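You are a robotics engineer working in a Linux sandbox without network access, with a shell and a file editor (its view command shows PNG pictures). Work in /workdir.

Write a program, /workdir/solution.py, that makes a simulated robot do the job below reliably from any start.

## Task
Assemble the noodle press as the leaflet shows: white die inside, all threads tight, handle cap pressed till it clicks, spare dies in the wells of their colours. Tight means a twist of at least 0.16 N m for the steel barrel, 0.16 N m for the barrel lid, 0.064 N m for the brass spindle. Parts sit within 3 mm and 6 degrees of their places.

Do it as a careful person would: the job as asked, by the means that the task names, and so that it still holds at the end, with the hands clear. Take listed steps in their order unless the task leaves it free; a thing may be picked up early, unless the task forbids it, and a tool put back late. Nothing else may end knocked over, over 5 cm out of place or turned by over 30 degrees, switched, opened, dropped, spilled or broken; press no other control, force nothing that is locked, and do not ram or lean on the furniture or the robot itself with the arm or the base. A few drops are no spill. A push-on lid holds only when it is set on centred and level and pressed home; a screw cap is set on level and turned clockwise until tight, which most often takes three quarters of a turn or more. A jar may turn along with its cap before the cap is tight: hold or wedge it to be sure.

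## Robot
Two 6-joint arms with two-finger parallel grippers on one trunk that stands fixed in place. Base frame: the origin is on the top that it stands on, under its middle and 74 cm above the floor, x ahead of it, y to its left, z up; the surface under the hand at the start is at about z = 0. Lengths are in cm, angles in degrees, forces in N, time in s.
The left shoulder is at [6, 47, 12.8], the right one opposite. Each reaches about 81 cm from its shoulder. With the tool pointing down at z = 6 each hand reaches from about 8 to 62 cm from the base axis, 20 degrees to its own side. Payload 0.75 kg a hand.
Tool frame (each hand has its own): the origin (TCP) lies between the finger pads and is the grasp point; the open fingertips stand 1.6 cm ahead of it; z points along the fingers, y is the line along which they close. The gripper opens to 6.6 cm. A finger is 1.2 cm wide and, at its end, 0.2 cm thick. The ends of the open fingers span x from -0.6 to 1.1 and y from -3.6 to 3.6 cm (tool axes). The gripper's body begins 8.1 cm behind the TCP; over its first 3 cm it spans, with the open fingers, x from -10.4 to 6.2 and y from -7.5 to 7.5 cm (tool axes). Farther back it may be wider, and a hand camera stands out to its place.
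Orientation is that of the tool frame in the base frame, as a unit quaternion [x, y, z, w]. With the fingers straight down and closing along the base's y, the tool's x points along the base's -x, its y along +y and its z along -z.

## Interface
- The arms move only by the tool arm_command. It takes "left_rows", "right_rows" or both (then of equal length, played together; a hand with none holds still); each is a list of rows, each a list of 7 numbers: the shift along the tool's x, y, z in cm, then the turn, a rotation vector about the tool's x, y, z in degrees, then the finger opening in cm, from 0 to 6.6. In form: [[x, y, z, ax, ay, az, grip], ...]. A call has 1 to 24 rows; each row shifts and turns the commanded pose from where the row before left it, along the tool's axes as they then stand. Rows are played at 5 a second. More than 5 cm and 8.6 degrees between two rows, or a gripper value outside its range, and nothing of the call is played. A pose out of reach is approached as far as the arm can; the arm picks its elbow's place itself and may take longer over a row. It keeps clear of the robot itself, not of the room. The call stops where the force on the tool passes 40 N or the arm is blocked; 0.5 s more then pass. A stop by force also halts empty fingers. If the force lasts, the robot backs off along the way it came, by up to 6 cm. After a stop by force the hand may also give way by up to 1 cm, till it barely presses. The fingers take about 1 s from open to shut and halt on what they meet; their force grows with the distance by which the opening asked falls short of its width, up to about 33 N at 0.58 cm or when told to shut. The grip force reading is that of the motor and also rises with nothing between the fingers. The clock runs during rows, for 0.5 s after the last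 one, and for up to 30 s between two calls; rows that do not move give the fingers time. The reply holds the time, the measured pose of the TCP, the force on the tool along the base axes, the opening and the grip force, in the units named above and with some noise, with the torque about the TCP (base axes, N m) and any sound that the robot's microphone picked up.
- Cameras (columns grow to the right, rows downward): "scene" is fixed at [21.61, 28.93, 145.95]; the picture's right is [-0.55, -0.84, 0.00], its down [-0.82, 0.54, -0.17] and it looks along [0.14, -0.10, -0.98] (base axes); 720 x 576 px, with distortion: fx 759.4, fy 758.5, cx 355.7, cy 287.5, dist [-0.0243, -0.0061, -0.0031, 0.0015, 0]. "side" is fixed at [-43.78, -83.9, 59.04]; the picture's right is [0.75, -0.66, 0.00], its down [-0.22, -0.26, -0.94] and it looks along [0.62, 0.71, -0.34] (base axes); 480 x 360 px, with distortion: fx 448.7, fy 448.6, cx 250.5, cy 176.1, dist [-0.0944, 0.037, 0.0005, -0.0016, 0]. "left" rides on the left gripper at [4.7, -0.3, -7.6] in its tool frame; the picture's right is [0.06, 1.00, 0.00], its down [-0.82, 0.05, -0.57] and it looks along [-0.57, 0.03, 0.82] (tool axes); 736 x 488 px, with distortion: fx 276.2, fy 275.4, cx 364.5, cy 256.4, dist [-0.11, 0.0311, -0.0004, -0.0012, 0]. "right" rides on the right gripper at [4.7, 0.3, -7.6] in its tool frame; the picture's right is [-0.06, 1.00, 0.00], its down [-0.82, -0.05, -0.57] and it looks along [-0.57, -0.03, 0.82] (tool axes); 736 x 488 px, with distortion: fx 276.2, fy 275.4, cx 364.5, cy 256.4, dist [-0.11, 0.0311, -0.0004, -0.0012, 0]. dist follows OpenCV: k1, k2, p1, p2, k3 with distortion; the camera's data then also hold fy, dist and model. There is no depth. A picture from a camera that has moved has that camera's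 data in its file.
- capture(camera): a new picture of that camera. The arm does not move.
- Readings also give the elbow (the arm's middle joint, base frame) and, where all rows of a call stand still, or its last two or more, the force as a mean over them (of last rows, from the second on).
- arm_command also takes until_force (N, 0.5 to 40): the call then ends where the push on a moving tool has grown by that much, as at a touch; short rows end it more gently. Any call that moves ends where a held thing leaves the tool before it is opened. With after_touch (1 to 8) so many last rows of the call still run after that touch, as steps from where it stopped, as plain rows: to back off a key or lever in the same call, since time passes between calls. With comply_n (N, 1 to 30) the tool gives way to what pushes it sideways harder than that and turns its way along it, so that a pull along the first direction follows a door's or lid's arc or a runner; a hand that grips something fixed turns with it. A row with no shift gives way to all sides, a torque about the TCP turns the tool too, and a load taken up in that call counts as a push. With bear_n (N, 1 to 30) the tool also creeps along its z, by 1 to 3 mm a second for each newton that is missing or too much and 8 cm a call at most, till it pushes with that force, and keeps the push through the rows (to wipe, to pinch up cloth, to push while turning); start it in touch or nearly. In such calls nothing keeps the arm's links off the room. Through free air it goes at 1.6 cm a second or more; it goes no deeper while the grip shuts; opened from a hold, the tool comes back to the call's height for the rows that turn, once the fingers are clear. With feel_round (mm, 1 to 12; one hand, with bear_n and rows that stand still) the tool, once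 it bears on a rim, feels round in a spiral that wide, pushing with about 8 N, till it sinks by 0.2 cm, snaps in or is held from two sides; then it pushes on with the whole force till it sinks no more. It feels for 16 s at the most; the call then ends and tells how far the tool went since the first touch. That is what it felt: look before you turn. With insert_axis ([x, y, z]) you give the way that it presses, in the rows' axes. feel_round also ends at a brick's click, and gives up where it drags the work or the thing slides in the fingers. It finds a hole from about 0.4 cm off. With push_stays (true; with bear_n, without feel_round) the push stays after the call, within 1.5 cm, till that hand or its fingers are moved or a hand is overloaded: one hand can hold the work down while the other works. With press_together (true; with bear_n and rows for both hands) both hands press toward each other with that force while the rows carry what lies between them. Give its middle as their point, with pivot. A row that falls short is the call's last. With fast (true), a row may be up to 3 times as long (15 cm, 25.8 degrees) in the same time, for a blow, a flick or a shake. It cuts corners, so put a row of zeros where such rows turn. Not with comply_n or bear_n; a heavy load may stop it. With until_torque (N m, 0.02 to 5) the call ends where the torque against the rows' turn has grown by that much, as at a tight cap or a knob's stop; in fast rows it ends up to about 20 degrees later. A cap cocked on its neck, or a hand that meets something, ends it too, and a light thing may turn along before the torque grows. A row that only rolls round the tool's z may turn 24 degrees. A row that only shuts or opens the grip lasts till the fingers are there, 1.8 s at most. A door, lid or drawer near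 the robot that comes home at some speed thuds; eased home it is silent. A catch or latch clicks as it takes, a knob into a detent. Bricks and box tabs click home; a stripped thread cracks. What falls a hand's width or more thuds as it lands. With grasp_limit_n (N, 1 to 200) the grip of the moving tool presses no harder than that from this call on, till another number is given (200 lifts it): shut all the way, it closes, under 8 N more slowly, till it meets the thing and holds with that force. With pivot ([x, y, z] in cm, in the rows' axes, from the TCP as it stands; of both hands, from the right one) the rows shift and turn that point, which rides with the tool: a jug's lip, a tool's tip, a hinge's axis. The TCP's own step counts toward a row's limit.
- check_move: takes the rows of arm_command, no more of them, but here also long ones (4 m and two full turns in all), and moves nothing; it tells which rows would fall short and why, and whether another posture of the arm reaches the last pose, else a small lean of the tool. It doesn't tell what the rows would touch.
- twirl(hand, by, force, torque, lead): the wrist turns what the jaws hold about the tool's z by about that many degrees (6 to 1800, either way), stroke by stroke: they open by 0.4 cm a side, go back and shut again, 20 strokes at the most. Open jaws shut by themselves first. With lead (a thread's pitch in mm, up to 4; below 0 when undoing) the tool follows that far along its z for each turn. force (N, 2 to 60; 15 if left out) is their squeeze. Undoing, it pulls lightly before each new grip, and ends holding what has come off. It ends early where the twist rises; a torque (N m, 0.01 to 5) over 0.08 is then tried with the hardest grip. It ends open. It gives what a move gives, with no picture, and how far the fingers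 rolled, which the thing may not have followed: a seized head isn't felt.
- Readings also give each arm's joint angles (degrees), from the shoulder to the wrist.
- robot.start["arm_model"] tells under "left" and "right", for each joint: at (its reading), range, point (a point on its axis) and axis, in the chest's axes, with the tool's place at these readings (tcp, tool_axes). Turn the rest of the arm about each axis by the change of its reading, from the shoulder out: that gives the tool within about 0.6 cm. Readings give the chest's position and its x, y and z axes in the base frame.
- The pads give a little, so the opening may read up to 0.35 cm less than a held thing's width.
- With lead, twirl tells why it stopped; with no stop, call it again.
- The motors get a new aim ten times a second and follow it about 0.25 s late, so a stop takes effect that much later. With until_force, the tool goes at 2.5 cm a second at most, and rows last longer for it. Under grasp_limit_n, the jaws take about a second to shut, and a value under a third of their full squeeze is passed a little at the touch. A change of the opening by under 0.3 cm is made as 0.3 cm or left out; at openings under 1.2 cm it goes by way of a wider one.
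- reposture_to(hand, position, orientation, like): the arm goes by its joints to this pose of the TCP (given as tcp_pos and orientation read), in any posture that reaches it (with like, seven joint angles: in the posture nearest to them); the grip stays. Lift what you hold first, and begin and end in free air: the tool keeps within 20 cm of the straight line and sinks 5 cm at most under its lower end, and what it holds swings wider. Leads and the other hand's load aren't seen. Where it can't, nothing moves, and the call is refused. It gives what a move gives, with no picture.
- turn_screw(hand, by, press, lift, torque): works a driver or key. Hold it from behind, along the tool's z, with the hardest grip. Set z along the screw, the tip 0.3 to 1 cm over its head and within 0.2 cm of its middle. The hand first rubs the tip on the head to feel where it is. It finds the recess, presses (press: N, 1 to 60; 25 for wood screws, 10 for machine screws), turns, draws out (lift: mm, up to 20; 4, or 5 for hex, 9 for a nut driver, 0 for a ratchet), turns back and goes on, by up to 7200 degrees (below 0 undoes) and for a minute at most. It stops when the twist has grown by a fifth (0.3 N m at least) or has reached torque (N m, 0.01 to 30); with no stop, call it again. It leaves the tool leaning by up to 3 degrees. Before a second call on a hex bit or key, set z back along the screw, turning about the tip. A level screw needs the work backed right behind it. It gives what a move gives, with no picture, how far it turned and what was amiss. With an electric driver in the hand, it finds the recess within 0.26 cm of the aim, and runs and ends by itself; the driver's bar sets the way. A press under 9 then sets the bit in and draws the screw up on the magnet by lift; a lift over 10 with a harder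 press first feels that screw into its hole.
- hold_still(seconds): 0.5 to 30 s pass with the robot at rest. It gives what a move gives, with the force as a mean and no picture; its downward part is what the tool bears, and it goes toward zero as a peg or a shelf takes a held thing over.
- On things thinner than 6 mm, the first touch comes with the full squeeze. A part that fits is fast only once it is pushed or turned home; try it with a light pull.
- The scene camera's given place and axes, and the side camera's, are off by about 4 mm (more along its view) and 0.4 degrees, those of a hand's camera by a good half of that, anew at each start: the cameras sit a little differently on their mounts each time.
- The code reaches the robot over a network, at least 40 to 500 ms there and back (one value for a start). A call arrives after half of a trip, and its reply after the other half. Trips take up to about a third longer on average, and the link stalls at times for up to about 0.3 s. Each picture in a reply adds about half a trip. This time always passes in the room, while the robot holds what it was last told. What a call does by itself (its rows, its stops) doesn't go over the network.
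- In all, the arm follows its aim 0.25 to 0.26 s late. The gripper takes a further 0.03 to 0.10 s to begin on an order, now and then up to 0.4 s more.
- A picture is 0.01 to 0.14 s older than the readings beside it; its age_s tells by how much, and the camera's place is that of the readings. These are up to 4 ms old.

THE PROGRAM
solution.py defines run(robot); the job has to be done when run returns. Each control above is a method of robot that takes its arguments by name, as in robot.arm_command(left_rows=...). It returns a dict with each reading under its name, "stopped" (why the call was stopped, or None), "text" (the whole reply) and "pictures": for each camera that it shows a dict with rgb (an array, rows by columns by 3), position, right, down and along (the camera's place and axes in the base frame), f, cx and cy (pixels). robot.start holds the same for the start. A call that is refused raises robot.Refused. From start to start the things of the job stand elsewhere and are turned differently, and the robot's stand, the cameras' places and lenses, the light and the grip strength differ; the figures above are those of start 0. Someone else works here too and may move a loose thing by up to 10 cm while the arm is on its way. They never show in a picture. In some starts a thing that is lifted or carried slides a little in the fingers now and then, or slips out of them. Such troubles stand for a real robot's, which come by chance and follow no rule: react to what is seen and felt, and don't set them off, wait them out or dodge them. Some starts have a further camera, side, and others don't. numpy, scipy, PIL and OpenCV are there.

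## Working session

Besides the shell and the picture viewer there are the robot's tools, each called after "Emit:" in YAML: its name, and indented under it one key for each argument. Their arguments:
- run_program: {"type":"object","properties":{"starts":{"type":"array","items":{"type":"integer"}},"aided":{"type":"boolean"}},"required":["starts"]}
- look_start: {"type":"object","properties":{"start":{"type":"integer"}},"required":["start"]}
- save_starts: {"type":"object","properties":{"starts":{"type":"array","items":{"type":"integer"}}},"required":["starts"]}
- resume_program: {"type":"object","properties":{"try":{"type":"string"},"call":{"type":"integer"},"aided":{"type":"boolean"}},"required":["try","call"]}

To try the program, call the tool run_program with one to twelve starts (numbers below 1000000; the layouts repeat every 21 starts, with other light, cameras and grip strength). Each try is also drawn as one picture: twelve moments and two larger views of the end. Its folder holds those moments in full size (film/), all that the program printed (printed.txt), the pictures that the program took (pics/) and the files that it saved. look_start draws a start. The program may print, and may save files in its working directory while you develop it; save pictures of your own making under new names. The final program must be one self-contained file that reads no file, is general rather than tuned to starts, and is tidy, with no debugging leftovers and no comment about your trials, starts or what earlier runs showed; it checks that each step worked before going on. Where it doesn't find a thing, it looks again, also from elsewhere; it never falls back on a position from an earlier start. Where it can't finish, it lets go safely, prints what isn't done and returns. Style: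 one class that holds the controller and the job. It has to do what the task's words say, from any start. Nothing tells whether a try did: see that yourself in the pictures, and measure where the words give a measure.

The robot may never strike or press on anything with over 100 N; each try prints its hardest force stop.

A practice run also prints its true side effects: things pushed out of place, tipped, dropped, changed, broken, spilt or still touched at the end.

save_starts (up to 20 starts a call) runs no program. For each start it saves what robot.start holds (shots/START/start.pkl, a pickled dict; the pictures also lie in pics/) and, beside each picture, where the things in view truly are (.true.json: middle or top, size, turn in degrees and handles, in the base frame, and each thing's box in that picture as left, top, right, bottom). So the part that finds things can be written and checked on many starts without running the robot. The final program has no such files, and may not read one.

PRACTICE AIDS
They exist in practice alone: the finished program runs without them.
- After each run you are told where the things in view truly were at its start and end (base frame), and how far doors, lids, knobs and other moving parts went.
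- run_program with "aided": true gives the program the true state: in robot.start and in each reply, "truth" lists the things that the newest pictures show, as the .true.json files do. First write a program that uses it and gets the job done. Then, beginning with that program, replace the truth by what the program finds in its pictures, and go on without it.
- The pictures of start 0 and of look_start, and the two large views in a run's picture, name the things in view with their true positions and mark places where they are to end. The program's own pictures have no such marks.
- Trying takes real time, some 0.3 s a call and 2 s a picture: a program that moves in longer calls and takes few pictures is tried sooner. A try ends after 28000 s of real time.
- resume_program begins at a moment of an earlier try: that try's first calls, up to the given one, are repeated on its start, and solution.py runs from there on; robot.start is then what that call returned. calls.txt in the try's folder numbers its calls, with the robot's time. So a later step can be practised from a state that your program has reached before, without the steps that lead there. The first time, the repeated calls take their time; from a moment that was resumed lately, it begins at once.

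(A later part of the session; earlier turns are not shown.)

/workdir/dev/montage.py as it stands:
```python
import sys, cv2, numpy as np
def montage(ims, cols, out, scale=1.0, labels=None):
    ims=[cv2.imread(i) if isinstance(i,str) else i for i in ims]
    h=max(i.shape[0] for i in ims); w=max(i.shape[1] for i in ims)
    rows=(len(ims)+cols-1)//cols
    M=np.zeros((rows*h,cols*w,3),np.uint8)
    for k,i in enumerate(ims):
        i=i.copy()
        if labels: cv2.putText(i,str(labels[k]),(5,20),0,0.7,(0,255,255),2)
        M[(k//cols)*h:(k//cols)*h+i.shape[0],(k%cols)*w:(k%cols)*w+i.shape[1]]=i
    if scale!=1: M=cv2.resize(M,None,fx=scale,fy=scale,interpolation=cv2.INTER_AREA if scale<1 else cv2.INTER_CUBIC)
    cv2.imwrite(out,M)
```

```bash
cd /workdir && cat src/c_vision.py src/d_search.py
```

```text
# ---------------------------------------------------------------- pictures

def make_view(picture):
    u, _, vt = np.linalg.svd(np.array([picture['right'], picture['down'], picture['along']], float).T)
    T = shift(*picture['position'])
    T[:3, :3] = u @ vt
    image = cv2.GaussianBlur(picture['rgb'].astype(np.float32), (0, 0), 0.6)
    return Record(T=T, image=image, free=np.ones(image.shape[:2], np.uint8),
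                  focal=np.array([picture['f'], picture.get('fy', picture['f'])]),
                  centre=np.array([picture['cx'], picture['cy']]),
                  lens=np.array(picture.get('dist', np.zeros(5)), float))


def pixels(view, points):
    """Where points of the base frame show in a view."""
    local = apply(inv(view.T), points)
    depth = np.maximum(local[..., 2], 1e-3)
    x, y = local[..., 0] / depth, local[..., 1] / depth
    k1, k2, p1, p2, k3 = view.lens
    r2 = np.minimum(x * x + y * y, 9)
    gain = 1 + r2 * (k1 + r2 * (k2 + r2 * k3))
    return np.stack([x * gain + 2 * p1 * x * y + p2 * (r2 + 2 * x * x),
                     y * gain + p1 * (r2 + 2 * y * y) + 2 * p2 * x * y], -1) * view.focal + view.centre


def shown(view, uv):
    """Which pixels lie in the picture and off the fingers."""
    size = np.array(view.free.shape[::-1])
    at = np.clip(uv, 0, size - 1).round().astype(int)
    return ((uv > 3) & (uv < size - 4)).all(-1) & (view.free[at[..., 1], at[..., 0]] > 0)


def worth(view, points):
    """How well a view shows things that stand at these points: 1 from near and above, 0 not at all."""
    way = view.T[:3, 3] - points
    near = np.clip((48 - norm(way)) / 18, 0, 1)
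    steep = np.clip((unit(way)[..., 2] - 0.55) / 0.25, 0, 1)
    return near * steep * shown(view, pixels(view, points)) * shown(view, pixels(view, points + [0, 0, 4]))


def sample(image, uv):
    return cv2.remap(image, np.clip(uv, -1e4, 1e4).astype(np.float32), None, cv2.INTER_CUBIC,
                     borderMode=cv2.BORDER_REPLICATE)


def outline(view, things, hiders=(), spacing=4):
    """The edge points of things that a view shows, with their pixels and the edges' normals there."""
    eye = view.T[:3, 3]
    found = [edges(t, eye, spacing * norm(t.T[:3, 3] - eye) / view.focal[0]) for t in things]
    points, ways, off = (np.vstack(column) for column in zip(*found))
    uv = pixels(view, points)
    keep = shown(view, uv)
    keep[keep] = ~hidden([*things, *hiders], off[keep], eye)
    along = unit(pixels(view, points[keep] + 0.01 * ways[keep]) - uv[keep])
    return points[keep], uv[keep], np.stack([-along[:, 1], along[:, 0]], 1)


def edge_peaks(view, uv, normals, reach):
    """Offsets and strengths of the clearest picture edges along each normal."""
    offsets = np.arange(-reach - 1, reach + 1.1, 0.5)
    line = uv[:, None] + offsets[:, None] * normals[:, None]
    side = (normals[:, ::-1] * [1.2, -1.2])[:, None]
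    left, middle, right = (sample(view.image, line + k * side) for k in (-1, 0, 1))
    mean = (left + middle + right) / 3
    across = np.sqrt(((mean[:, 2:] - mean[:, :-2]) ** 2).mean(2))
    along = np.sqrt(((right - left)[:, 2:-2] ** 2).mean(2)) / 2.4
    a, b, c = across[:, :-2], across[:, 1:-1], across[:, 2:]
    peak = (b > a) & (b >= c)
    where = np.where(peak, offsets[2:-2] + 0.25 * (a - c) / np.minimum(a - 2 * b + c, -1e-6), 0)
    contrast = np.maximum(b - 1.5 * along, 0) / (2 + 0.03 * mean[:, 2:-2].mean(2))
    strength = peak * contrast ** 2 / (1 + contrast ** 2) * (1 + 0.15 * np.log1p(contrast))
    best = np.argsort(-strength, 1)[:, :4]
    return np.take_along_axis(where, best, 1), np.take_along_axis(strength, best, 1)


def match(where, strength, expected, blur):
    """For each model edge, the offset of the picture edge near it and the trust in that."""
    weight = strength * np.exp(-0.5 * ((where - expected[:, None]) / blur) ** 2)
    total = weight.sum(1)
    return (weight * where).sum(1) / (total + 1e-9), total / (total + 0.15)


def fit(things, views, frame, spread, hiders=(), blurs=(4, 2.5, 1.5, 1, 0.7), start=np.zeros(6)):
    """Moves things as one till their edges lie on those of the views.

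    spread tells how far they may be off, as a shift and a turn in frame.  The result holds the
    motion, the share of edges that were matched, their count and the fit's information matrix.
    """
    prior = np.diag(1 / np.array(spread, float) ** 2)
    step, axes = np.array(start, float), frame[:3, :3]
    for blur in blurs:
        motion = frame @ nudge(step) @ inv(frame)
        moved = [posed(t, motion @ t.T) for t in things]
        rows = []
        for view in views:
            points, uv, normals = outline(view, moved, hiders)
            if len(points):
                slope = np.stack([((pixels(view, points + 1e-3 * a) - uv) * normals).sum(1) for a in axes.T], 1) / 1e-3
                lever = apply(inv(frame), points) - step[:3]
                rows.append((np.hstack([slope, np.radians(np.cross(lever, slope))]),
                             *edge_peaks(view, uv, normals, int(2.5 * blur + 1))))
        if not rows:
            return Record(motion=np.eye(4), step=step, score=0, count=0, information=prior)
        slopes, where, strength = (np.vstack(column) for column in zip(*rows))
        change = np.zeros(6)
        for _ in range(6):
            offset, trust = match(where, strength, slopes @ change, blur)
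            weighted = slopes.T * trust / (2 * blur) ** 2
            change = np.linalg.solve(weighted @ slopes + prior, weighted @ offset - prior @ step)
        step = step + change
    trust = match(where, strength, slopes @ change, 0.8)[1]
    return Record(motion=frame @ nudge(step) @ inv(frame), step=step, score=trust.mean(), count=len(trust),
                  information=weighted @ slopes + prior)


def edge_field(image):
    """Per pixel, the direction of the edge through it (doubled, as a vector) times its clearness."""
    gx, gy = (cv2.Sobel(image, cv2.CV_32F, *order, scale=0.125) for order in ((1, 0), (0, 1)))
    field = np.stack([(gx * gx - gy * gy).mean(2), (2 * gx * gy).mean(2)], -1)
    return field / ((gx * gx + gy * gy).mean(2) + (2 + 0.03 * image.mean(2)) ** 2)[..., None]


def aim_view(view, things, reach):
    """Turns a view whose direction is up to reach pixels off, so that it meets the things' edges."""
    field = cv2.GaussianBlur(edge_field(view.image) * view.free[..., None], (0, 0), 2)
    field = np.pad(field, ((reach, reach), (reach, reach), (0, 0)))
    best = -np.inf
    for roll in np.arange(-8, 8.1, 2):
        _, uv, normals = outline(posed(view, view.T @ rz(roll)), things, spacing=6)
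        votes = np.zeros((2 * reach + 1, 2 * reach + 1), np.float32)
        for (u, v), (c, s) in zip(uv.round().astype(int), normals):
            votes += field[v:v + 2 * reach + 1, u:u + 2 * reach + 1] @ np.float32([c * c - s * s, 2 * c * s])
        if len(uv) and votes.max() > best:
            best, seen = votes.max(), (roll, uv.mean(0), np.unravel_index(votes.argmax(), votes.shape))
    if best > -np.inf:
        roll, middle, (v, u) = seen
        was, now = (unit(np.r_[(p - view.centre) / view.focal, 1]) for p in (middle, middle + [u - reach, v - reach]))
        view.T = view.T @ rz(roll) @ nudge(np.r_[0, 0, 0, np.degrees(np.cross(now, was))])


def largest_patch(mask):
    """The convex hull of the largest patch in a mask."""
    mask = cv2.morphologyEx(np.uint8(mask), cv2.MORPH_OPEN, np.ones((3, 3)))
    hull = np.zeros_like(mask)
    patches = cv2.findContours(mask, cv2.RETR_EXTERNAL, cv2.CHAIN_APPROX_SIMPLE)[0]
    if patches:
        cv2.fillConvexPoly(hull, cv2.convexHull(max(patches, key=cv2.contourArea)), 1)
    return hull > 0


# ---------------------------------------------------------------- finding parts

CELL, LAYER = 0.2, 0.4


def edge_volume(views, low, high, top):
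    """For each height, how well the views agree on a level edge at each place, and its direction."""
    grid = np.stack(np.meshgrid(np.arange(low[0], high[0], CELL), np.arange(low[1], high[1], CELL), [0.0],
                                indexing='ij'), -1)[:, :, 0]
    heights = np.arange(0, top, LAYER)
    field = np.zeros((len(heights), 2, *grid.shape[:2]), np.float32)
    weights = np.full((len(heights), 1, *grid.shape[:2]), 0.4, np.float32)
    for view in views:
        useful = np.argwhere(worth(view, grid[::5, ::5]) > 0) * 5
        if not len(useful):
            continue
        rows, columns = (slice(max(a - 15, 0), b + 15) for a, b in zip(useful.min(0), useful.max(0)))
        patch, image = grid[rows, columns], cv2.GaussianBlur(view.image, (0, 0), 0.8)
        way = view.T[:3, 3] - patch
        weight = np.clip((48 - norm(way)) / 18, 0, 1) * np.clip((unit(way)[..., 2] - 0.5) / 0.3, 0, 1)
        for k, z in enumerate(heights):
            uv = pixels(view, patch + [0, 0, z])
            seen = weight * cv2.erode(np.uint8(shown(view, uv)), np.ones((3, 3)))
            field[k, :, rows, columns] += edge_field(sample(image, uv)).transpose(2, 0, 1) * seen
            weights[k, 0, rows, columns] += seen
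    return Record(grid=grid, field=field / weights)


def stance_scores(volume, part):
    """How well the part, shifted to each cell of the volume, matches the edges there."""
    eye = np.array([0.1, 0.2, 300])
    points, ways, off = edges(part, eye, 0.45)
    keep = ~hidden([part], off, eye) & (norm(ways[:, :2]) > 0.6)
    size = volume.grid.shape[:2]
    scores = np.zeros(size, np.float32)
    cells = np.round(points[keep] / [CELL, CELL, LAYER]).astype(int)
    for (i, j, k), (c, s) in zip(cells, unit(ways[keep, :2])):
        if 0 <= k < len(volume.field):
            here = tuple(slice(max(-d, 0), max(n - max(d, 0), 0)) for d, n in zip((i, j), size))
            there = tuple(slice(max(d, 0), max(n + min(d, 0), 0)) for d, n in zip((i, j), size))
            scores[here] += np.float32(c * c - s * s) * volume.field[k, 0][there]
            scores[here] -= np.float32(2 * c * s) * volume.field[k, 1][there]
    return scores / max(len(cells), 1)


def stances(kind, board_yaw):
    """The ways in which a part may be turned as it lies about: flat, or propped on the board's edge."""
    if kind in ('bridge', 'handle'):
        return [rz(a) for a in range(0, 180, 6)]
    if kind in ('pillar', 'spindle'):
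        return [rz(0), *(rz(a) @ ry(90) for a in range(0, 180 if kind == 'pillar' else 360, 12))]
    if kind in ('die', 'piston', 'lid', 'barrel'):
        return [rz(0), *(rz(board_yaw + a) @ ry(lean) for a in range(0, 360, 90) for lean in (17, 30))]
    return [rz(0)]


def resting(part, height):
    """The part's pose when it is lowered onto a level at that height."""
    return shift(z=height - apply(part.T, corners(part))[:, 2].min()) @ part.T


def explain(volume, known):
    """Takes the edges of a known thing out of the volume."""
    near = norm(volume.grid[..., :2] - centre(known)[:2]) < norm(corners(known)).max() + 1
    for k, layer in enumerate(volume.field):
        layer[:, near] *= np.min([gaps([known], volume.grid[near] + [0, 0, k * LAYER + dz], 1) for dz in (-0.6, 0, 0.6)], 0) > 0.3


def without(view, known):
    """A copy of the view that is blind along the edges of known things."""
    view = Record(**{**vars(view), 'free': view.free.copy()})
    for u, v in outline(view, known, spacing=2.5)[1].round().astype(int).tolist():
        cv2.circle(view.free, (u, v), 2, 0, -1)
    return view


def candidates(volume, kind, turns, levels, count):
    """Places where a part best matches the volume, each with its likeliest poses.

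    levels are pairs of a height on which the part may rest and the cells where it may do so.
    """
    poses, scores = [], []
    for R, (level, cells) in product(turns, levels):
        if cells.any():
            poses.append(resting(thing(kind, R @ shift(z=-middle(kind))), level))
            scores.append(stance_scores(volume, thing(kind, poses[-1])) * cells)
    scores, found = np.array(scores), []
    best = scores.max(0)
    while len(found) < count and best.max() > 0.12:
        near = norm(volume.grid - volume.grid[np.unravel_index(best.argmax(), best.shape)]) < 1.6
        local = scores[:, near]
        found.append([shift(*volume.grid[near][local[k].argmax()]) @ poses[k] for k in np.argsort(-local.max(1))[:4]])
        best[near] = -1
    return found


def locate(part, poses, views, known):
    """The best fit of a part to the views from any of these poses, and its score."""
    if part.kind == 'handle':
        poses = [poses[0] @ about((0, 0, 0.6), rx(roll)) for roll in (0, 45, 90, -45)]
    if part.kind == 'spindle':
        poses = [*poses, about(centre(posed(part, poses[0])), rz(180)) @ poses[0]]
    best = 0, None
    for T in poses:
        point = centre(posed(part, T))
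        seen = best_views(views, point)
        found = fit([posed(part, T)], seen, shift(*point), [0.4, 0.4, 0.4, 10, 10, 10], known)
        if found.score > best[0] and found.count > 25:
            best = found.score, levelled(part.kind, found.motion @ T)
        if found.score < 0.3 and T is poses[0]:
            break
    return best


def has_tint(part, views, hiders):
    red, green, blue = colour(part, views, hiders) + 1
    miss = {name: norm(np.log([green / red, blue / red]) - tint) for name, tint in TINTS.items()}
    if part.kind == 'die':
        return min(('white', 'orange', *WELLS), key=miss.get) == part.tint and miss[part.tint] < 0.6
    return miss[part.tint] < (0.55 if part.kind == 'handle' else 0.4) and (part.tint != 'black' or green < 115)


@cache
def middle(kind):
    return corners(thing(kind))[:, 2].max() / 2


def centre(part):
    return apply(part.T, [0, 0, middle(part.kind)])


def levelled(kind, T):
    """The same pose of a round part, turned about its own axis till its y is level."""
    if kind not in ROUND:
        return T @ about((0, 0, 0.6), rx(180)) if kind == 'handle' and tilt(T) > 90 else T
    if kind == 'pillar' and tilt(T) > 90:
        T = T @ about((0, 0, middle(kind)), rx(180))
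    return shift(*T[:3, 3]) @ rz(heading(T[:3, 2]) if tilt(T) > 1e-3 else 0) @ ry(tilt(T))


def best_views(views, point, count=6):
    values = np.array([worth(view, point[None])[0] / norm(view.T[:3, 3] - point) for view in views])
    return [views[k] for k in np.argsort(-values)[:count] if values[k] > 0]


def colour(part, views, hiders=()):
    """The median colour of a part's upward faces."""
    points, ways = [], np.arange(0, 360, 20)
    for s in part.shape[:1]:
        for a, b, normal in zip(s.a[s.real], s.b[s.real], s.normal[s.real]):
            for share in (np.arange(int(norm(b - a) / 0.3)) + 0.5) / max(int(norm(b - a) / 0.3), 1):
                r, z = a + share * (b - a) + 0.03 * normal
                ring = part.T @ s.at @ rz(ways)
                points.append(apply(ring, [r, 0, z])[ring[:, 2, :3] @ [normal[0], 0, normal[1]] > 0.5])
    points, colours = np.vstack(points), [np.zeros((0, 3))]
    for view in views:
        uv = pixels(view, points)
        keep = shown(view, uv) & ~hidden([part, *hiders], points, view.T[:3, 3])
        if keep.any():
            colours.append(sample(view.image, uv[keep][None])[0])
    colours = np.vstack(colours)
    return np.median(colours, 0) if len(colours) else np.zeros(3)
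```

```bash
cd /workdir && cat src/e_arm.py src/f_control.py dev/hooks.py dev/build.py dev/off.py
```

```text
# ---------------------------------------------------------------- arm and hand

OPEN = 6.6
TIPS = 1.6              # how far the fingertips stand ahead of the TCP
LOWEST = np.array([-110, -60, 11, -100, 14, -168])
HIGHEST = np.array([110, 77, 152, 100, 120, 168])

# Corners of a shut finger, on the side of +y.
FINGER = np.array([(-0.3, 0, 1.6), (0.9, 0, 1.6), (-0.3, 0.3, 1.6), (0.9, 0.3, 1.6),
                   (-2.8, 0, -5.5), (2.8, 0, -5.5), (-2.8, 4.2, -5.5), (2.8, 4.2, -5.5),
                   (-2.8, 0, -8.1), (2.8, 0, -8.1), (-2.8, 4.2, -8.1), (2.8, 4.2, -8.1)])


def links(arm, q):
    """Poses of elbow, wrist and tool at the joint angles q."""
    q = np.moveaxis(q, -1, 0)
    elbow = shift(*arm.shoulder) @ rz(q[0]) @ ry(q[1]) @ shift(z=arm.lengths[0])
    wrist = elbow @ ry(q[2]) @ shift(z=arm.lengths[1])
    return elbow, wrist, wrist @ rz(q[3]) @ ry(q[4]) @ rz(q[5]) @ shift(z=arm.lengths[2])


def forward(arm, q):
    return links(arm, q)[2]


def inverse(arm, T):
    """Joint angles of a tool pose, with the elbow up; a pose out of reach gets a straight arm."""
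    upper, fore, hand = arm.lengths
    way = T[..., :3, 3] - hand * T[..., :3, 2] - arm.shoulder
    bend = np.arccos(np.clip((norm(way) ** 2 - upper ** 2 - fore ** 2) / (2 * upper * fore), -1, 1))
    lift = np.arctan2(norm(way[..., :2]), way[..., 2]) - np.arctan2(fore * np.sin(bend), upper + fore * np.cos(bend))
    rest = ry(-np.degrees(lift + bend)) @ rz(-heading(way)) @ T
    return np.degrees(np.stack([np.radians(heading(way)), lift, bend, np.arctan2(rest[..., 1, 2], rest[..., 0, 2]),
                                np.arccos(np.clip(rest[..., 2, 2], -1, 1)),
                                np.arctan2(rest[..., 2, 1], -rest[..., 2, 0])], -1))


def strain(arm, T):
    """How awkward a true tool pose is for the arm; infinite where it is out of reach."""
    q = inverse(arm, T) - arm.offset
    room = np.minimum(q - LOWEST, HIGHEST - q)
    cost = (np.maximum(1 - room / [20, 10, 16, 60, 20, 40], 0) ** 2).sum(-1)
    return np.where((room > 0).all(-1), cost, np.inf)


def block(corner, other, spacing):
    return np.array(list(product(*[np.linspace(a, b, int(np.ceil(abs(b - a) / spacing)) + 1)
                                   for a, b in zip(corner, other)])))


def hand_balls(width):
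    """Balls (x, y, z, radius) that fill the hand, in the tool frame."""
    finger = []
    for z in (1.5, 1.1, 0.5, -0.3, -1.3, -2.5, -4, -5.5, -7):
        low, high, thick = (np.interp(-z, [-TIPS, 5.5], FINGER[rows, axis]) for rows, axis in (([0, 4], 0), ([1, 5], 0), ([2, 6], 1)))
        radius = min(thick / 2, TIPS - z, 1.0)
        for x, y in product(np.linspace(low + radius, high - radius, 3), (radius, thick - radius)):
            finger.append((x, y + width / 2, z, radius))
    body = np.vstack([block((-2.2, -4.2, -9.4), (2.2, 4.2, -12), 2.2), block((-9.1, -1.2, -9.6), (-4, 1.2, -12), 2.6),
                      block((4.9, -0.8, -7.6), (4.9, 0.8, -9), 2)])
    wrist = [(0, 0, z, 3.8) for z in (-14, -17, -20)]
    return np.vstack([finger, np.array(finger) * [1, -1, 1, 1], np.c_[body, np.full(len(body), 1.4)], wrist])


def finger_mask(view, width):
    """Which pixels of a hand's camera, posed in the tool frame, are free of the fingers."""
    free = np.ones(view.free.shape, np.uint8)
    for side in (-1, 1):
        points = (FINGER + [0, width / 2, 0]) * [1, side, 1]
        points = np.vstack([np.linspace(a, b, 16) for a, b in product(points[:4], points[4:])])
        local = apply(inv(view.T), points)
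        uv = pixels(view, points[norm(local[:, :2]) < 3 * local[:, 2]])
        cv2.fillConvexPoly(free, cv2.convexHull(uv.astype(np.int32)), 0)
    return cv2.erode(free, np.ones((5, 5), np.uint8))


def trail(arm, q, side):
    """How far the joints' aims lead their angles; side runs from -1 to 1 with the way each joint last turned."""
    load = 43 * np.sin(np.radians(q[1])) + 30 * np.sin(np.radians(q[1] + q[2]))
    sag = np.array([0, 0.5 - 0.023 * load, 0.2, 0.25, 0, 0])
    friction = np.array([0.16, 0.35 + 0.011 * load, 0.4, 0.2, 0.3, 0.25])
    return sag + side * friction


def joint_line(a, b):
    return np.linspace(a, b, int(np.abs((b - a) * [1, 1, 1, 0.5, 0.5, 0.3]).max() / 1.2) + 2)


def straight_line(arm, A, B):
    step = step_of(inv(A) @ B)
    count = int(max(norm(step[:3]) / 0.5, norm(step[3:]) / 2)) + 2
    return inverse(arm, np.array([A @ nudge(share * step) for share in np.linspace(0, 1, count)]))


class Failure(Exception):
    """A step did not come out as it should."""


class NoodlePress:
    """The controller of both arms, and the job."""

    def __init__(self, robot):
        self.robot = robot
        self.left, self.right = self.arms = [self.make_arm(side) for side in ('left', 'right')]
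        self.foot = self.board = None
        self.things = []
        self.sights = []
        self.views = []
        self.room = []
        self.unseen = [fixture('unseen', prism(rectangle(10, 70, -40, 58), 0, 8.5))]

    # ------------------------------------------------------------ readings

    def make_arm(self, side):
        start = self.robot.start
        model = start['arm_model'][side]
        joints = np.array([*(model['point'][k] for k in (1, 3, 5)), model['tcp']])
        arm = Record(side=side, shoulder=np.round(joints[0] + start['chest position'], 1),
                     lengths=norm(np.diff(joints, axis=0)), offset=np.zeros(6), remount=np.zeros(6),
                     side_of_play=np.zeros(6), bias=np.zeros(6), grip=OPEN, held=None, hold=None)
        self.read(arm, start)
        arm.aim = forward(arm, arm.q)
        arm.lens = make_view(start['pictures'][side])
        arm.mount = inv(arm.aim) @ arm.lens.T
        arm.base = fixture('base', lathe([(0, 0), (11, 0), (11, 2.5), (6.5, 4), (6.5, 16), (0, 16)],
                                         shift(*arm.shoulder[:2])))
        return arm

    @staticmethod
    def read(arm, reply):
        T = shift(*reply[arm.side + '_tcp_pos'])
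        T[:3, :3] = Rotation.from_quat(reply[arm.side + '_orientation']).as_matrix()
        arm.q, arm.width = inverse(arm, T), reply[arm.side + '_width']
        arm.force, arm.torque = np.array(reply[arm.side + '_force']), np.array(reply[arm.side + '_torque'])

    @staticmethod
    def tool(arm):
        """The true pose of an arm's tool."""
        return forward(arm, arm.q + arm.offset)

    def call(self, arm, control, **arguments):
        reply = getattr(self.robot, control)(**arguments)
        for each in self.arms:
            self.read(each, reply)
        if arm.held:
            arm.held.T = self.tool(arm) @ arm.hold
        return reply

    # ------------------------------------------------------------ moving

    def send(self, arm, aims, **options):
        """Plays commanded poses, one a row; tells why the arm stopped, if it did."""
        rows, T = [], arm.aim
        for aim in aims:
            step = step_of(inv(T) @ aim)
            count = int(max(norm(step[:3]) / 4.8, norm(step[3:]) / 8.3)) + 1
            for A in [between(T, aim, (k + 1) / count) for k in range(count)]:
                rows.append([*map(float, step_of(inv(T) @ A).round(6)), float(arm.grip)])
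                T = A
        for k in range(0, len(rows), 24):
            reply = self.call(arm, 'arm_command', **{arm.side + '_rows': rows[k:k + 24]}, **options)
            if reply['stopped']:
                self.relax(arm)
                return reply['stopped']
        arm.aim = T
        return None

    @staticmethod
    def relax(arm):
        """After a stop, the arm is aimed at where it stands."""
        arm.aim = forward(arm, arm.q)
        arm.side_of_play, arm.bias = np.zeros(6), np.zeros(6)

    def follow(self, arm, path, pace=2.6, rest=0, free=True, **options):
        """Runs along true joint angles at pace cm a row, leading each joint by its sag and friction."""
        steps = step_of(inv(forward(arm, path[:-1])) @ forward(arm, path[1:]))
        way = np.r_[0, np.cumsum(np.maximum(norm(steps[:, :3]), norm(steps[:, 3:]) / 2.8) + 1e-9)]
        count = int(way[-1] / pace) + 1
        shares = np.ones(count) if count < 3 else np.r_[0.5, np.ones(count - 1), 0.5]
        marks = way[-1] * np.cumsum(shares) / shares.sum()
        aims, last = [], arm.q
        for q in np.stack([np.interp(marks, way, angles) for angles in path.T], 1) - arm.offset:
            arm.side_of_play = np.clip(arm.side_of_play + (q - last) / 0.12, -1, 1)
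            aims.append(forward(arm, q + trail(arm, q, arm.side_of_play) + arm.bias))
            last = q
        stop = self.send(arm, aims + rest * aims[-1:], **options)
        if free and not stop:
            lead = trail(arm, arm.q, arm.side_of_play)
            arm.bias += 0.8 * (inverse(arm, arm.aim) - arm.q - lead - arm.bias)
            if norm((forward(arm, arm.q + arm.bias) - forward(arm, arm.q))[:3, 3]) > 2:
                arm.bias, arm.aim = np.zeros(6), forward(arm, arm.q + lead)
        return stop

    def slide(self, arm, T, pace=1.0, **options):
        """Moves the tool straight to T."""
        return self.follow(arm, straight_line(arm, self.tool(arm), T), pace, **options)

    def settle(self, arm, T, within=0.05, tries=6):
        """Brings the tool to T in free air, closely in all but height."""
        for _ in range(tries):
            now = self.tool(arm)
            miss = (T - now)[:3, 3]
            if norm(miss[:2]) < within and abs(miss[2]) < 0.4 and norm(step_of(inv(now) @ T)[3:]) < 0.7:
                return
            if self.slide(arm, shift(z=-miss[2]) @ T if abs(miss[2]) < 0.4 else T, rest=1):
                raise Failure('the arm was stopped')

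    def set_grip(self, arm, width, **options):
        arm.grip = float(np.clip(width, 0, OPEN))
        self.send(arm, [arm.aim] * 2, **options)

    # ------------------------------------------------------------ keeping clear

    def obstacles(self, arm, *but):
        other = self.right if arm is self.left else self.left
        elbow, wrist, tool = links(other, other.q + other.offset)
        fore = lathe([(0, 0), (5, 0), (5, other.lengths[1]), (0, other.lengths[1])], wrist @ shift(z=-other.lengths[1]))
        hand = lathe([(0, -22), (11, -22), (11, -6), (5, 2), (0, 2)], tool)
        return [TABLE, POST, *self.room, *self.unseen, arm.base, other.base, fixture('other arm', fore, hand),
                *(t for t in self.things if t.T is not None and not any(t is b for b in (arm.held, *but)))]

    @staticmethod
    def clearance(arm, q, width, obstacles, load=None):
        """For each set of true joint angles, the room round hand, forearm and the points of a load."""
        elbow, wrist, tool = links(arm, q)
        balls = hand_balls(width)
        if load is not None:
            balls = np.vstack([balls, np.c_[load, np.zeros(len(load))]])
        fore = np.linspace(elbow[:, :3, 3], wrist[:, :3, 3], 6, axis=1)
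        points = np.concatenate([apply(tool, balls[:, :3]), fore], 1)
        return (gaps(obstacles, points, 7) - np.r_[balls[:, 3], np.full(6, 4.5)]).min(1)

    @staticmethod
    def raised(arm, T, height, reach):
        """T at that height, drawn in toward the shoulder till the wrist is within reach of it."""
        T = shift(z=max(height - T[2, 3], 0)) @ T
        way = T[:3, 3] - arm.lengths[2] * T[:3, 2] - arm.shoulder
        beyond = norm(way[:2]) - np.sqrt(max(reach ** 2 - way[2] ** 2, 400))
        return shift(*-max(beyond, 0) * unit(way[:2])) @ T

    def route(self, arm, goal):
        """The lowest way to goal that keeps clear, as true joint angles."""
        start, obstacles = self.tool(arm), self.obstacles(arm)
        load = apply(arm.hold, corners(arm.held)) if arm.held else None
        width = max(arm.width, arm.grip)
        ends = self.clearance(arm, inverse(arm, np.array([start, goal])), width, obstacles, load)
        best = -np.inf, None
        for height, reach in [(0, 60), *product((6, 9, 12, 16, 20, 24, 28), (59.5, 52, 44))]:
            stops = inverse(arm, np.array([start, self.raised(arm, start, height, reach),
                                           self.raised(arm, goal, height, reach), goal]))
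            path = np.vstack([joint_line(a, b) for a, b in zip(stops, stops[1:])])
            if height and not np.isfinite(strain(arm, forward(arm, stops[1:3]))).all():
                continue
            tips = forward(arm, path)[:, :3, 3]
            need = np.minimum(1.8, np.minimum(*(room - 0.15 + 0.3 * norm(tips - end)
                                                for room, end in zip(ends, tips[[0, -1]]))))
            spare = (self.clearance(arm, path, width, obstacles, load) - need).min()
            if spare >= 0:
                return path
            if spare > best[0]:
                best = spare, path
        if best[0] < -1:
            raise Failure('there is no clear way for the %s arm' % arm.side)
        return best[1]

    def travel(self, arm, goal, rest=0):
        if not np.isfinite(strain(arm, goal)):
            raise Failure('a pose is out of reach of the %s arm' % arm.side)
        if self.follow(arm, self.route(arm, goal), rest=rest):
            raise Failure('the %s arm was stopped on its way' % arm.side)

    def park(self, arm):
        way = -np.sign(arm.shoulder[1]) * 14
        self.travel(arm, shift(*arm.shoulder[:2], 20) @ rz(way) @ shift(23) @ DOWN)

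    # ------------------------------------------------------------ looking

    @staticmethod
    def camera(arm, q):
        """The true pose of a hand's camera at the read joint angles q."""
        return forward(arm, q + arm.offset) @ arm.mount @ nudge(arm.remount)

    def look(self, arm):
        """A view from a hand's camera, with the fingers masked."""
        view = make_view(self.robot.capture(camera=arm.side)['pictures'][arm.side])
        view.q = arm.q = inverse(arm, view.T @ inv(arm.mount))
        view.T, view.arm = self.camera(arm, view.q), arm
        view.free = finger_mask(posed(view, arm.mount @ nudge(arm.remount)), arm.width)
        return view

    def outlooks(self, arm, target, distances, leans=(0, 15, 30, 45)):
        """Tool poses in reach and in free air whose camera has target in the open part of its picture."""
        turns = np.array([rz(a) @ ry(lean) @ rz(b) @ DOWN for lean in leans
                          for a in range(0, 360, 30 if lean else 360) for b in range(0, 360, 30)])
        poses = np.vstack([shift(*target) @ turns @ shift(*-apply(arm.mount, d * unit(np.array([0, -0.42, 1]))))
                           for d in distances])
        poses = poses[strain(arm, poses) < 0.8]
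        if len(poses):
            poses = poses[self.clearance(arm, inverse(arm, poses), OPEN, self.obstacles(arm)) > 2]
        return poses

    def find_foot_and_board(self):
        """In the scene, the foot is the largest blue patch, with its wells to one side; the board is the wood round it."""
        view = make_view(self.robot.capture(camera='scene')['pictures']['scene'])
        grid = block((5, -50, 2), (75, 60, 2), CELL).reshape(351, 551, 3)
        red, green, blue = sample(view.image, pixels(view, grid)).transpose(2, 0, 1)
        is_blue = (blue > 1.3 * red + 4) & (blue > green)
        plate, wood = (largest_patch(mask) for mask in (is_blue, (red > 1.15 * green) & (green > 1.2 * blue)))
        wells = cv2.erode(np.uint8(plate & ~is_blue), np.ones((7, 7))) > 0
        if plate.sum() * CELL ** 2 < 220 or wood.sum() * CELL ** 2 < 1800 or not wells.any():
            return
        middle_of_plate = grid[plate].mean(0)
        foot = shift(*middle_of_plate[:2], 1.2) @ rz(heading(middle_of_plate - grid[wells].mean(0))) @ shift(2.9)
        place, size, yaw = cv2.minAreaRect(np.float32(grid[wood][:, :2]))
        board = shift(*place) @ rz(wrap(yaw + 90 * (size[0] > size[1]), 180))
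        self.foot, self.board = thing('foot', foot), thing('board', board)
        for t in (self.foot, self.board):
            t.T = fit([t], [view], t.T, [2, 2, 1e-3, 1e-3, 1e-3, 10], blurs=(6, 4, 2.5, 1.5, 1)).motion @ t.T

    def sight_foot(self, arm):
        """Looks at the foot and adds what that tells about the arm to the calibration."""
        view = self.look(arm)
        if sum(s.arm is arm for s in self.sights) < 3:
            aim_view(view, [self.foot], 70)
        found = fit([self.foot], [view], view.T, [1.5, 1.5, 1.5, 4, 4, 4], blurs=(8, 5, 3, 2, 1.2, 0.8, 0.6))
        if found.score > 0.55 and found.count > 120:
            doubt = inv(found.information) + np.diag([0.03, 0.03, 0.03, 0.08, 0.08, 0.08]) ** 2
            self.sights.append(Record(arm=arm, view=view, q=view.q, weight=np.linalg.cholesky(inv(doubt)).T,
                                      seen=inv(view.T) @ found.motion @ self.foot.T))
            self.calibrate()

    def calibrate(self):
        """Fits the joints' offsets, the cameras' mounts and the foot's place to all sights of the foot."""
        spread = np.r_[np.tile([2, 1.5, 1.5, 4, 4, 4, 0.13, 0.13, 0.28, 0.15, 0.15, 0.15], 2), 2, 2, 0.1, 5]
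        place = self.rough_foot

        def misfit(x):
            values = x * spread
            for arm, own in zip(self.arms, values[:24].reshape(2, 12)):
                arm.offset, arm.remount = own[:6], own[6:]
            self.foot.T = place @ shift(*values[24:27]) @ rz(values[27])
            steps = step_of(np.array([inv(self.camera(s.arm, s.q)) @ self.foot.T @ inv(s.seen) for s in self.sights]))
            return np.r_[x, np.ravel([s.weight @ step for s, step in zip(self.sights, steps)])]
        self.fitted = least_squares(misfit, self.fitted, loss='soft_l1', f_scale=3, max_nfev=12).x
        misfit(self.fitted)

    def learn_arm(self, arm, wanted=9):
        """Looks at the foot from postures as unlike as they can be."""
        poses = self.outlooks(arm, apply(self.foot.T, [-3, 0, PLATE]), (21, 27))
        q = inverse(arm, poses) * [1.5, 1.5, 1, 1, 1, 0.4]
        distance = norm(q - q[strain(arm, poses).argmin()])
        chosen = [distance.argmin()]
        while len(chosen) < min(wanted + 4, len(poses)):
            chosen.append(distance.argmax())
            distance = np.minimum(distance, norm(q - q[chosen[-1]]))
        order, rest = chosen[:1], chosen[1:wanted]
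        while rest:
            order.append(min(rest, key=lambda k: norm(q[k] - q[order[-1]])))
            rest.remove(order[-1])
        for k in order + chosen[wanted:]:
            self.travel(arm, poses[k], rest=1)
            self.sight_foot(arm)
            if sum(s.arm is arm for s in self.sights) >= wanted:
                return
        if sum(s.arm is arm for s in self.sights) < 5:
            raise Failure('the %s camera does not make out the foot' % arm.side)

    def survey(self, arm, points, views, times=3, most=12, distances=(27,)):
        """Adds views from this hand till each of the points that it can see has been seen so many times."""
        targets = points[np.unique((points[:, :2] / 11).round(), axis=0, return_index=True)[1]]
        poses = np.vstack([self.outlooks(arm, target, distances, (0, 20, 35))[::3] for target in targets])
        if not len(poses):
            return
        lens = posed(arm.lens, arm.mount)
        lens.free = finger_mask(lens, OPEN)
        seen = np.array([worth(posed(lens, T @ arm.mount), points) for T in poses])
        need = times - sum((worth(view, points) for view in views), np.zeros(len(points)))
        q, chosen = inverse(arm, poses) * [1.5, 1.5, 1, 0.7, 0.7, 0.5], []
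        while len(chosen) < most:
            gain = seen @ np.maximum(need, 0)
            for k in chosen:
                gain *= np.minimum(norm(poses[:, :3, 3] - poses[k, :3, 3]) / 8, 1)
            if gain.max() < 0.03 * len(points):
                break
            chosen.append(gain.argmax())
            need = need - seen[chosen[-1]]
        here = arm.q * [1.5, 1.5, 1, 0.7, 0.7, 0.5]
        while chosen:
            k = min(chosen, key=lambda k: norm(q[k] - here))
            chosen.remove(k)
            here = q[k]
            self.travel(arm, poses[k], rest=1)
            views.append(self.look(arm))

    def ground(self, low=(12, -38), high=(64, 55)):
        """Points all over the free table and board between two corners."""
        points = block((*low, 1.2), (*high, 1.2), 3.5)
        return points[gaps([POST, *self.room, self.left.base, self.right.base], points) > 1]

    def search(self, parts, views, low=(9, -41), high=(67, 58), turns=None):
        """Finds the parts in the views, each where it fits best; one that isn't found has no pose."""
        for part in parts:
            part.T = None
        views = [without(view, [self.foot, self.board]) for view in views]
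        volume = edge_volume(views, low, high, 9)
        free = gaps(self.room, volume.grid + [0, 0, 0.3], 1) > 0
        off_board = gaps([posed(self.board, shift(z=-30) @ self.board.T @ np.diag([1, 1, 50, 1]))], volume.grid)
        levels = [(0, free & (off_board > -2)), (1.2, off_board < 2)]
        explained = [self.foot, self.board]
        for part in parts:
            known = [t for t in self.things if t.T is not None]
            for t in known:
                if not any(t is e for e in explained):
                    explain(volume, t)
                    explained.append(t)
            part.score = 0.42
            tried = turns or stances(part.kind, heading(self.board.T[:, 0]))
            sunk = [(0.2, off_board < 0), (1.2, off_board < 0)]
            for poses in candidates(volume, part.kind, tried, sunk if part.kind == 'holder' else levels, 7):
                if has_tint(posed(part, poses[0]), best_views(views, centre(posed(part, poses[0]))), known):
                    score, T = locate(part, poses, views, known)
                    if score > part.score and self.lies_well(posed(part, T), known):
                        part.score, part.T = score, T
                if part.score > 0.68:
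                    break

    def lies_well(self, part, known):
        """Whether a part at its pose rests on something, and is not sunk into anything."""
        if part.kind == 'holder':
            return tilt(part.T) < 8 and gaps([t for t in known if t is not self.board], centre(part) + [[0, 0, 0.9]]) > 0.8
        return -0.55 < gaps([TABLE, *known], apply(part.T, corners(part))).min() < 0.55

    def get_bearings(self):
        """Calibrates both arms on the foot, and finds the board and all that lies about."""
        for arm in self.arms:
            self.park(arm)
        for _ in range(3):
            if not self.foot:
                self.find_foot_and_board()
        if not self.foot:
            raise Failure('the foot and its board are not in view')
        self.rough_foot, self.fitted = self.foot.T, np.zeros(28)
        self.room = surroundings(self.board.T)
        self.things += [self.foot, self.board]
        for arm in self.arms:
            self.learn_arm(arm)
            self.views += [s.view for s in self.sights if s.arm is arm]
            points = self.ground()
            self.survey(arm, points[(points[:, 1] > self.foot.T[1, 3] - 5) == (arm is self.left)], self.views)
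            self.park(arm)
        for view in self.views:
            view.T = self.camera(view.arm, view.q)
        self.take_stock()

    def take_stock(self):
        T = shift(*(self.foot.T - self.rough_foot)[:2, 3]) @ self.board.T
        self.board.T = fit([posed(self.board, T)], self.views, T, [1, 1, 1e-3, 1e-3, 1e-3, 2], [self.foot],
                           (10, 6, 4, 2, 1)).motion @ T
        self.room = surroundings(self.board.T)
        self.parts = [thing(kind, tint=tint) for kind, tint in PARTS]
        self.things += self.parts
        self.search(self.parts, self.views)
        self.unseen = []


# ======== development hooks (not part of the final program)
import os as _os, pickle as _pickle, time as _time
np.set_printoptions(linewidth=200, suppress=True, precision=2)
def _plain(a): return Record(**{k: v for k, v in vars(a).items() if k not in ('base', 'held', 'lens')})
class Dev(NoodlePress):
    def __init__(self, robot):
        _os.makedirs('obs', exist_ok=True)
        self.logf = open('log.txt', 'w'); self.moves = []; self.nview = 0; self.ncall = 0; self.tag = ''; self.now = 0; self.t0 = _time.time()
        super().__init__(robot)
    def log(self, *a):
        print('[%d %.0fs]' % (self.ncall, self.now), *a, file=self.logf, flush=True)
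    def call(self, arm, control, **kw):
        r = super().call(arm, control, **kw); self.ncall += 1; self.now = r['time']; self.reply = r
        if r['stopped'] or control != 'arm_command' or len(kw) > 1: self.log(control, {k: v for k, v in kw.items() if 'rows' not in k}, r['stopped'], '|', ' '.join(l for l in r['text'].split('\n') if not l.startswith(('left_', 'right_', 'chest', 'time'))))
        return r
    def follow(self, arm, path, *a, **kw):
        stop = super().follow(arm, path, *a, **kw)
        self.moves.append(dict(side=arm.side, call=self.ncall, goal=path[-1] - arm.offset, start=path[0] - arm.offset, q=arm.q, aim=inverse(arm, arm.aim), play=arm.side_of_play.copy(), bias=arm.bias.copy(), stop=stop, kw=kw, force=arm.force, held=arm.held and arm.held.name))
        return stop
    def look(self, arm):
        cap = self.robot.capture; got = {}
        def capture(camera):
            got['r'] = cap(camera=camera); return got['r']
        robot = self.robot; self.robot = Record(capture=capture)
        try: v = super().look(arm)
        finally: self.robot = robot
        self.ncall += 1
        pic = dict(got['r']['pictures'][arm.side]); pic['rgb'] = cv2.imencode('.png', pic['rgb'])[1]
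        _pickle.dump(dict(pic=pic, side=arm.side, T=v.T, q=v.q, width=arm.width, tool=self.tool(arm), tag=self.tag, call=self.ncall, held=arm.held and arm.held.name, hold=arm.hold,
                          free=cv2.imencode('.png', v.free)[1], things=[(t.name, t.kind, t.T) for t in self.things], truth=got['r'].get('truth')), open('obs/%03d.pkl' % self.nview, 'wb'))
        v.number = self.nview; self.nview += 1
        return v
    def dump(self):
        _pickle.dump(dict(moves=self.moves, arms=[_plain(a) for a in self.arms], foot=self.foot and self.foot.T,
                          sights=[(s.arm.side, s.q, s.weight, s.seen) for s in self.sights]), open('obs/end.pkl', 'wb'))
"""build.py [dev-script]: joins src/*.py (and, for development, the hooks and a script) into solution.py"""
import sys, glob
src = ''.join(open(f).read() for f in sorted(glob.glob('/workdir/src/*.py')))
if len(sys.argv) > 1:
    src += open('/workdir/dev/hooks.py').read() + open(sys.argv[1]).read()
open('/workdir/solution.py', 'w').write(src)
compile(src, 'solution.py', 'exec')
"""offline helpers: the sources plus loading of logged views"""
import glob, pickle, sys, time
exec(''.join(open(f).read() for f in sorted(glob.glob('/workdir/src/*.py'))))
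sys.path.insert(0, '/workdir/dev')
from montage import montage
np.set_printoptions(linewidth=200, suppress=True, precision=2)
def rundir(run, start=None): return sorted(glob.glob('/workdir/runs/%03d_start%s' % (run, '*' if start is None else start)))[0]
def obs(d, k):
    o = pickle.load(open('%s/obs/%03d.pkl' % (d, k), 'rb')); o['pic']['rgb'] = cv2.imdecode(o['pic']['rgb'], 1)
    v = make_view(o['pic']); v.T = o['T']; v.free = cv2.imdecode(o['free'], 0); v.o = Record(**o); v.rgb = o['pic']['rgb']; v.number = k; v.q = o['q']
    return v
def allobs(d, tag=None):
    out = []
    for f in sorted(glob.glob(d + '/obs/[0-9][0-9][0-9].pkl')):
        if tag is None or pickle.load(open(f, 'rb'))['tag'].startswith(tag): out.append(obs(d, int(f[-7:-4])))
    return out
def end(d): return pickle.load(open(d + '/obs/end.pkl', 'rb'))
def known(v, *names): return [thing(k, T, n) for n, k, T in v.o.things if T is not None and (not names or n in names or k in names)]
def draw(v, things=(), hiders=(), box=None, size=None, mask=True, gain=1.0, spacing=4):
    img = np.clip(v.rgb[:, :, ::-1] * gain, 0, 255).astype(np.uint8).copy()
    if mask: cv2.drawContours(img, cv2.findContours(1 - v.free, cv2.RETR_LIST, cv2.CHAIN_APPROX_SIMPLE)[0], -1, (255, 0, 255), 1)
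    uv = outline(v, things, hiders, spacing)[1] if things else np.zeros((0, 2))
    A = np.eye(3)[:2]
    if size:
        if box is None: box = (*(uv.min(0) + uv.max(0)) / 2, np.ptp(uv, axis=0).max() * 0.65 + 6) if len(uv) else (368, 244, 368)
        z = size / 2 / box[2]; A = np.array([[z, 0, size / 2 - z * box[0]], [0, z, size / 2 - z * box[1]]])
        img = cv2.warpAffine(img, A, (size, size), flags=cv2.INTER_CUBIC)
    for u in uv @ A[:, :2].T + A[:, 2]: cv2.circle(img, tuple((u * 16).round().astype(int).tolist()), 13, (0, 255, 0), -1, cv2.LINE_AA, 4)
    return img
```

```bash
cd /workdir && ls start0/pics runs runs/009_start0 && cat dev/t_det.py dev/truth.py dev/x1.py && cat start0/pics/000_scene.json | head -50
```

```text
runs:
003_start0
004_start0
005_start1
005_start2
005_start3
006_start0
006_start4
007_start19
008_start0
009_start0
009_start1
009_start12
009_start7

runs/009_start0:
calls.txt
film
film.png
log.txt
obs
pics
printed.txt
solution.py

start0/pics:
000_left.json
000_left.png
000_right.json
000_right.png
000_scene.json
000_scene.png
000_side.json
000_side.png
from off import *; from truth import things as truth
def calibrated(d,tags=('cal','survey')):
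    E=end(d); arms={a.side:a for a in E['arms']}; V=[v for v in allobs(d) if v.o.tag in tags]
    for v in V: v.T=NoodlePress.camera(arms[v.o.side],v.q)
    return V,thing('foot',E['foot'])
def fake(s):
    S=pickle.load(open(f'/workdir/shots/{s%21}/start.pkl','rb'))
    return NoodlePress(Record(start=S,capture=lambda camera:S))
def stock(run,s):
    V,foot=calibrated(rundir(run,s)); n=fake(s)
    n.foot=foot; n.rough_foot=foot.T; n.board=thing('board',foot.T@shift(-7.2,.3,-foot.T[2,3])); n.things=[n.foot,n.board]; n.views=V
    n.take_stock(); return n
if __name__=='__main__':
  for s in map(int,sys.argv[2:]):
    t=time.time(); n=stock(int(sys.argv[1]),s); TR=truth(s%21)+truth(s%21+21 if s%21<19 else s%21); out=[]
    for p in n.things[2:]:
        if p.T is None: out.append(p.name+' MISSING'); continue
        c=centre(p)
        if p.kind=='holder': out.append('holder %s'%c.round(1)); continue
        near=min([x for x in TR if x['name'].split()[-1]==p.kind and (p.kind!='die' or p.tint in x['name'])],key=lambda x:norm(c[:2]-x['centre'][:2]))
        e=norm(c-near['centre']); bad=e>0.6 or abs(tilt(p.T)-near['tilt'])>6
        out.append('%s %.2f'%(p.name,p.score)+(' BAD %s t%d/%d'%((c-near['centre']).round(1),tilt(p.T),near['tilt']) if bad else ''))
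    print(s,'%.0fs'%(time.time()-t),step_of(n.board.T),'; '.join(out))
import json, glob
def things(s):
    out=[]
    for c in ['scene','left','right','side']:
        try: t=json.load(open(f'/workdir/shots/{s}/pics/000_{c}.true.json'))['things']
        except FileNotFoundError: continue
        for x in t:
            if not any(o['name']==x['name'] and o['centre']==x['centre'] for o in out): out.append(x)
    return out
def run(robot):
    d = Dev(robot)
    try:
        d.get_bearings(); d.log('foot', step_of(d.foot.T))
        views = []
        grid = block((12, -36, 1.2), (64, 54, 1.2), 3.5)
        grid = grid[gaps(ROOM[1:] + [d.foot, d.left.base, d.right.base], grid) > 1]
        for arm in d.arms:
            d.tag = 'cal'; d.learn_arm(arm); d.log(arm.side, arm.offset, arm.remount, step_of(d.foot.T), len(d.sights))
            views += [s.view for s in d.sights if s.arm is arm]
            d.tag = 'survey'
            d.survey(arm, grid[(grid[:, 1] > 4) == (arm is d.left)], views); d.log(len(views))
            d.park(arm)
        d.tag = 'hand'
        if abs(robot.start['left_tcp_pos'][0] - 42.89) < 0.1:
            L = shift(28, 10, 19) @ DOWN
            for k, (w, yaw) in enumerate(((6.6, 0), (6.6, -45), (6.6, -90), (2, -90), (2, 0), (4.2, 90))):
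                d.travel(d.left, L @ rz(yaw)); d.set_grip(d.left, w)
                if k == 0:
                    P = d.outlooks(d.right, (28, 10, 23), (22,), (50, 65, 80, 95)); d.travel(d.right, P[(np.abs(P[:, 2, 3] - 24) + 5 * np.abs(P[:, 2, 1])).argmin()])
                d.log('hand', step_of(d.tool(d.left)), d.left.width)
                d.things.append(thing('cap', d.tool(d.left), 'lefttool')); d.look(d.right); d.things.pop(); d.look(d.left)
    finally:
        d.dump(); print('real', _time.time() - d.t0, 'robot', d.now, d.ncall)
{"position": [21.61, 28.93, 145.95], "right": [-0.55, -0.8351, 0.0], "down": [-0.8225, 0.5418, -0.1729], "along": [0.1444, -0.0951, -0.9849], "f": 759.4, "cx": 355.7, "cy": 287.5, "fy": 758.5, "dist": [-0.0243, -0.0061, -0.0031, 0.0015, 0], "model": "radial", "age_s": 0.035}
```

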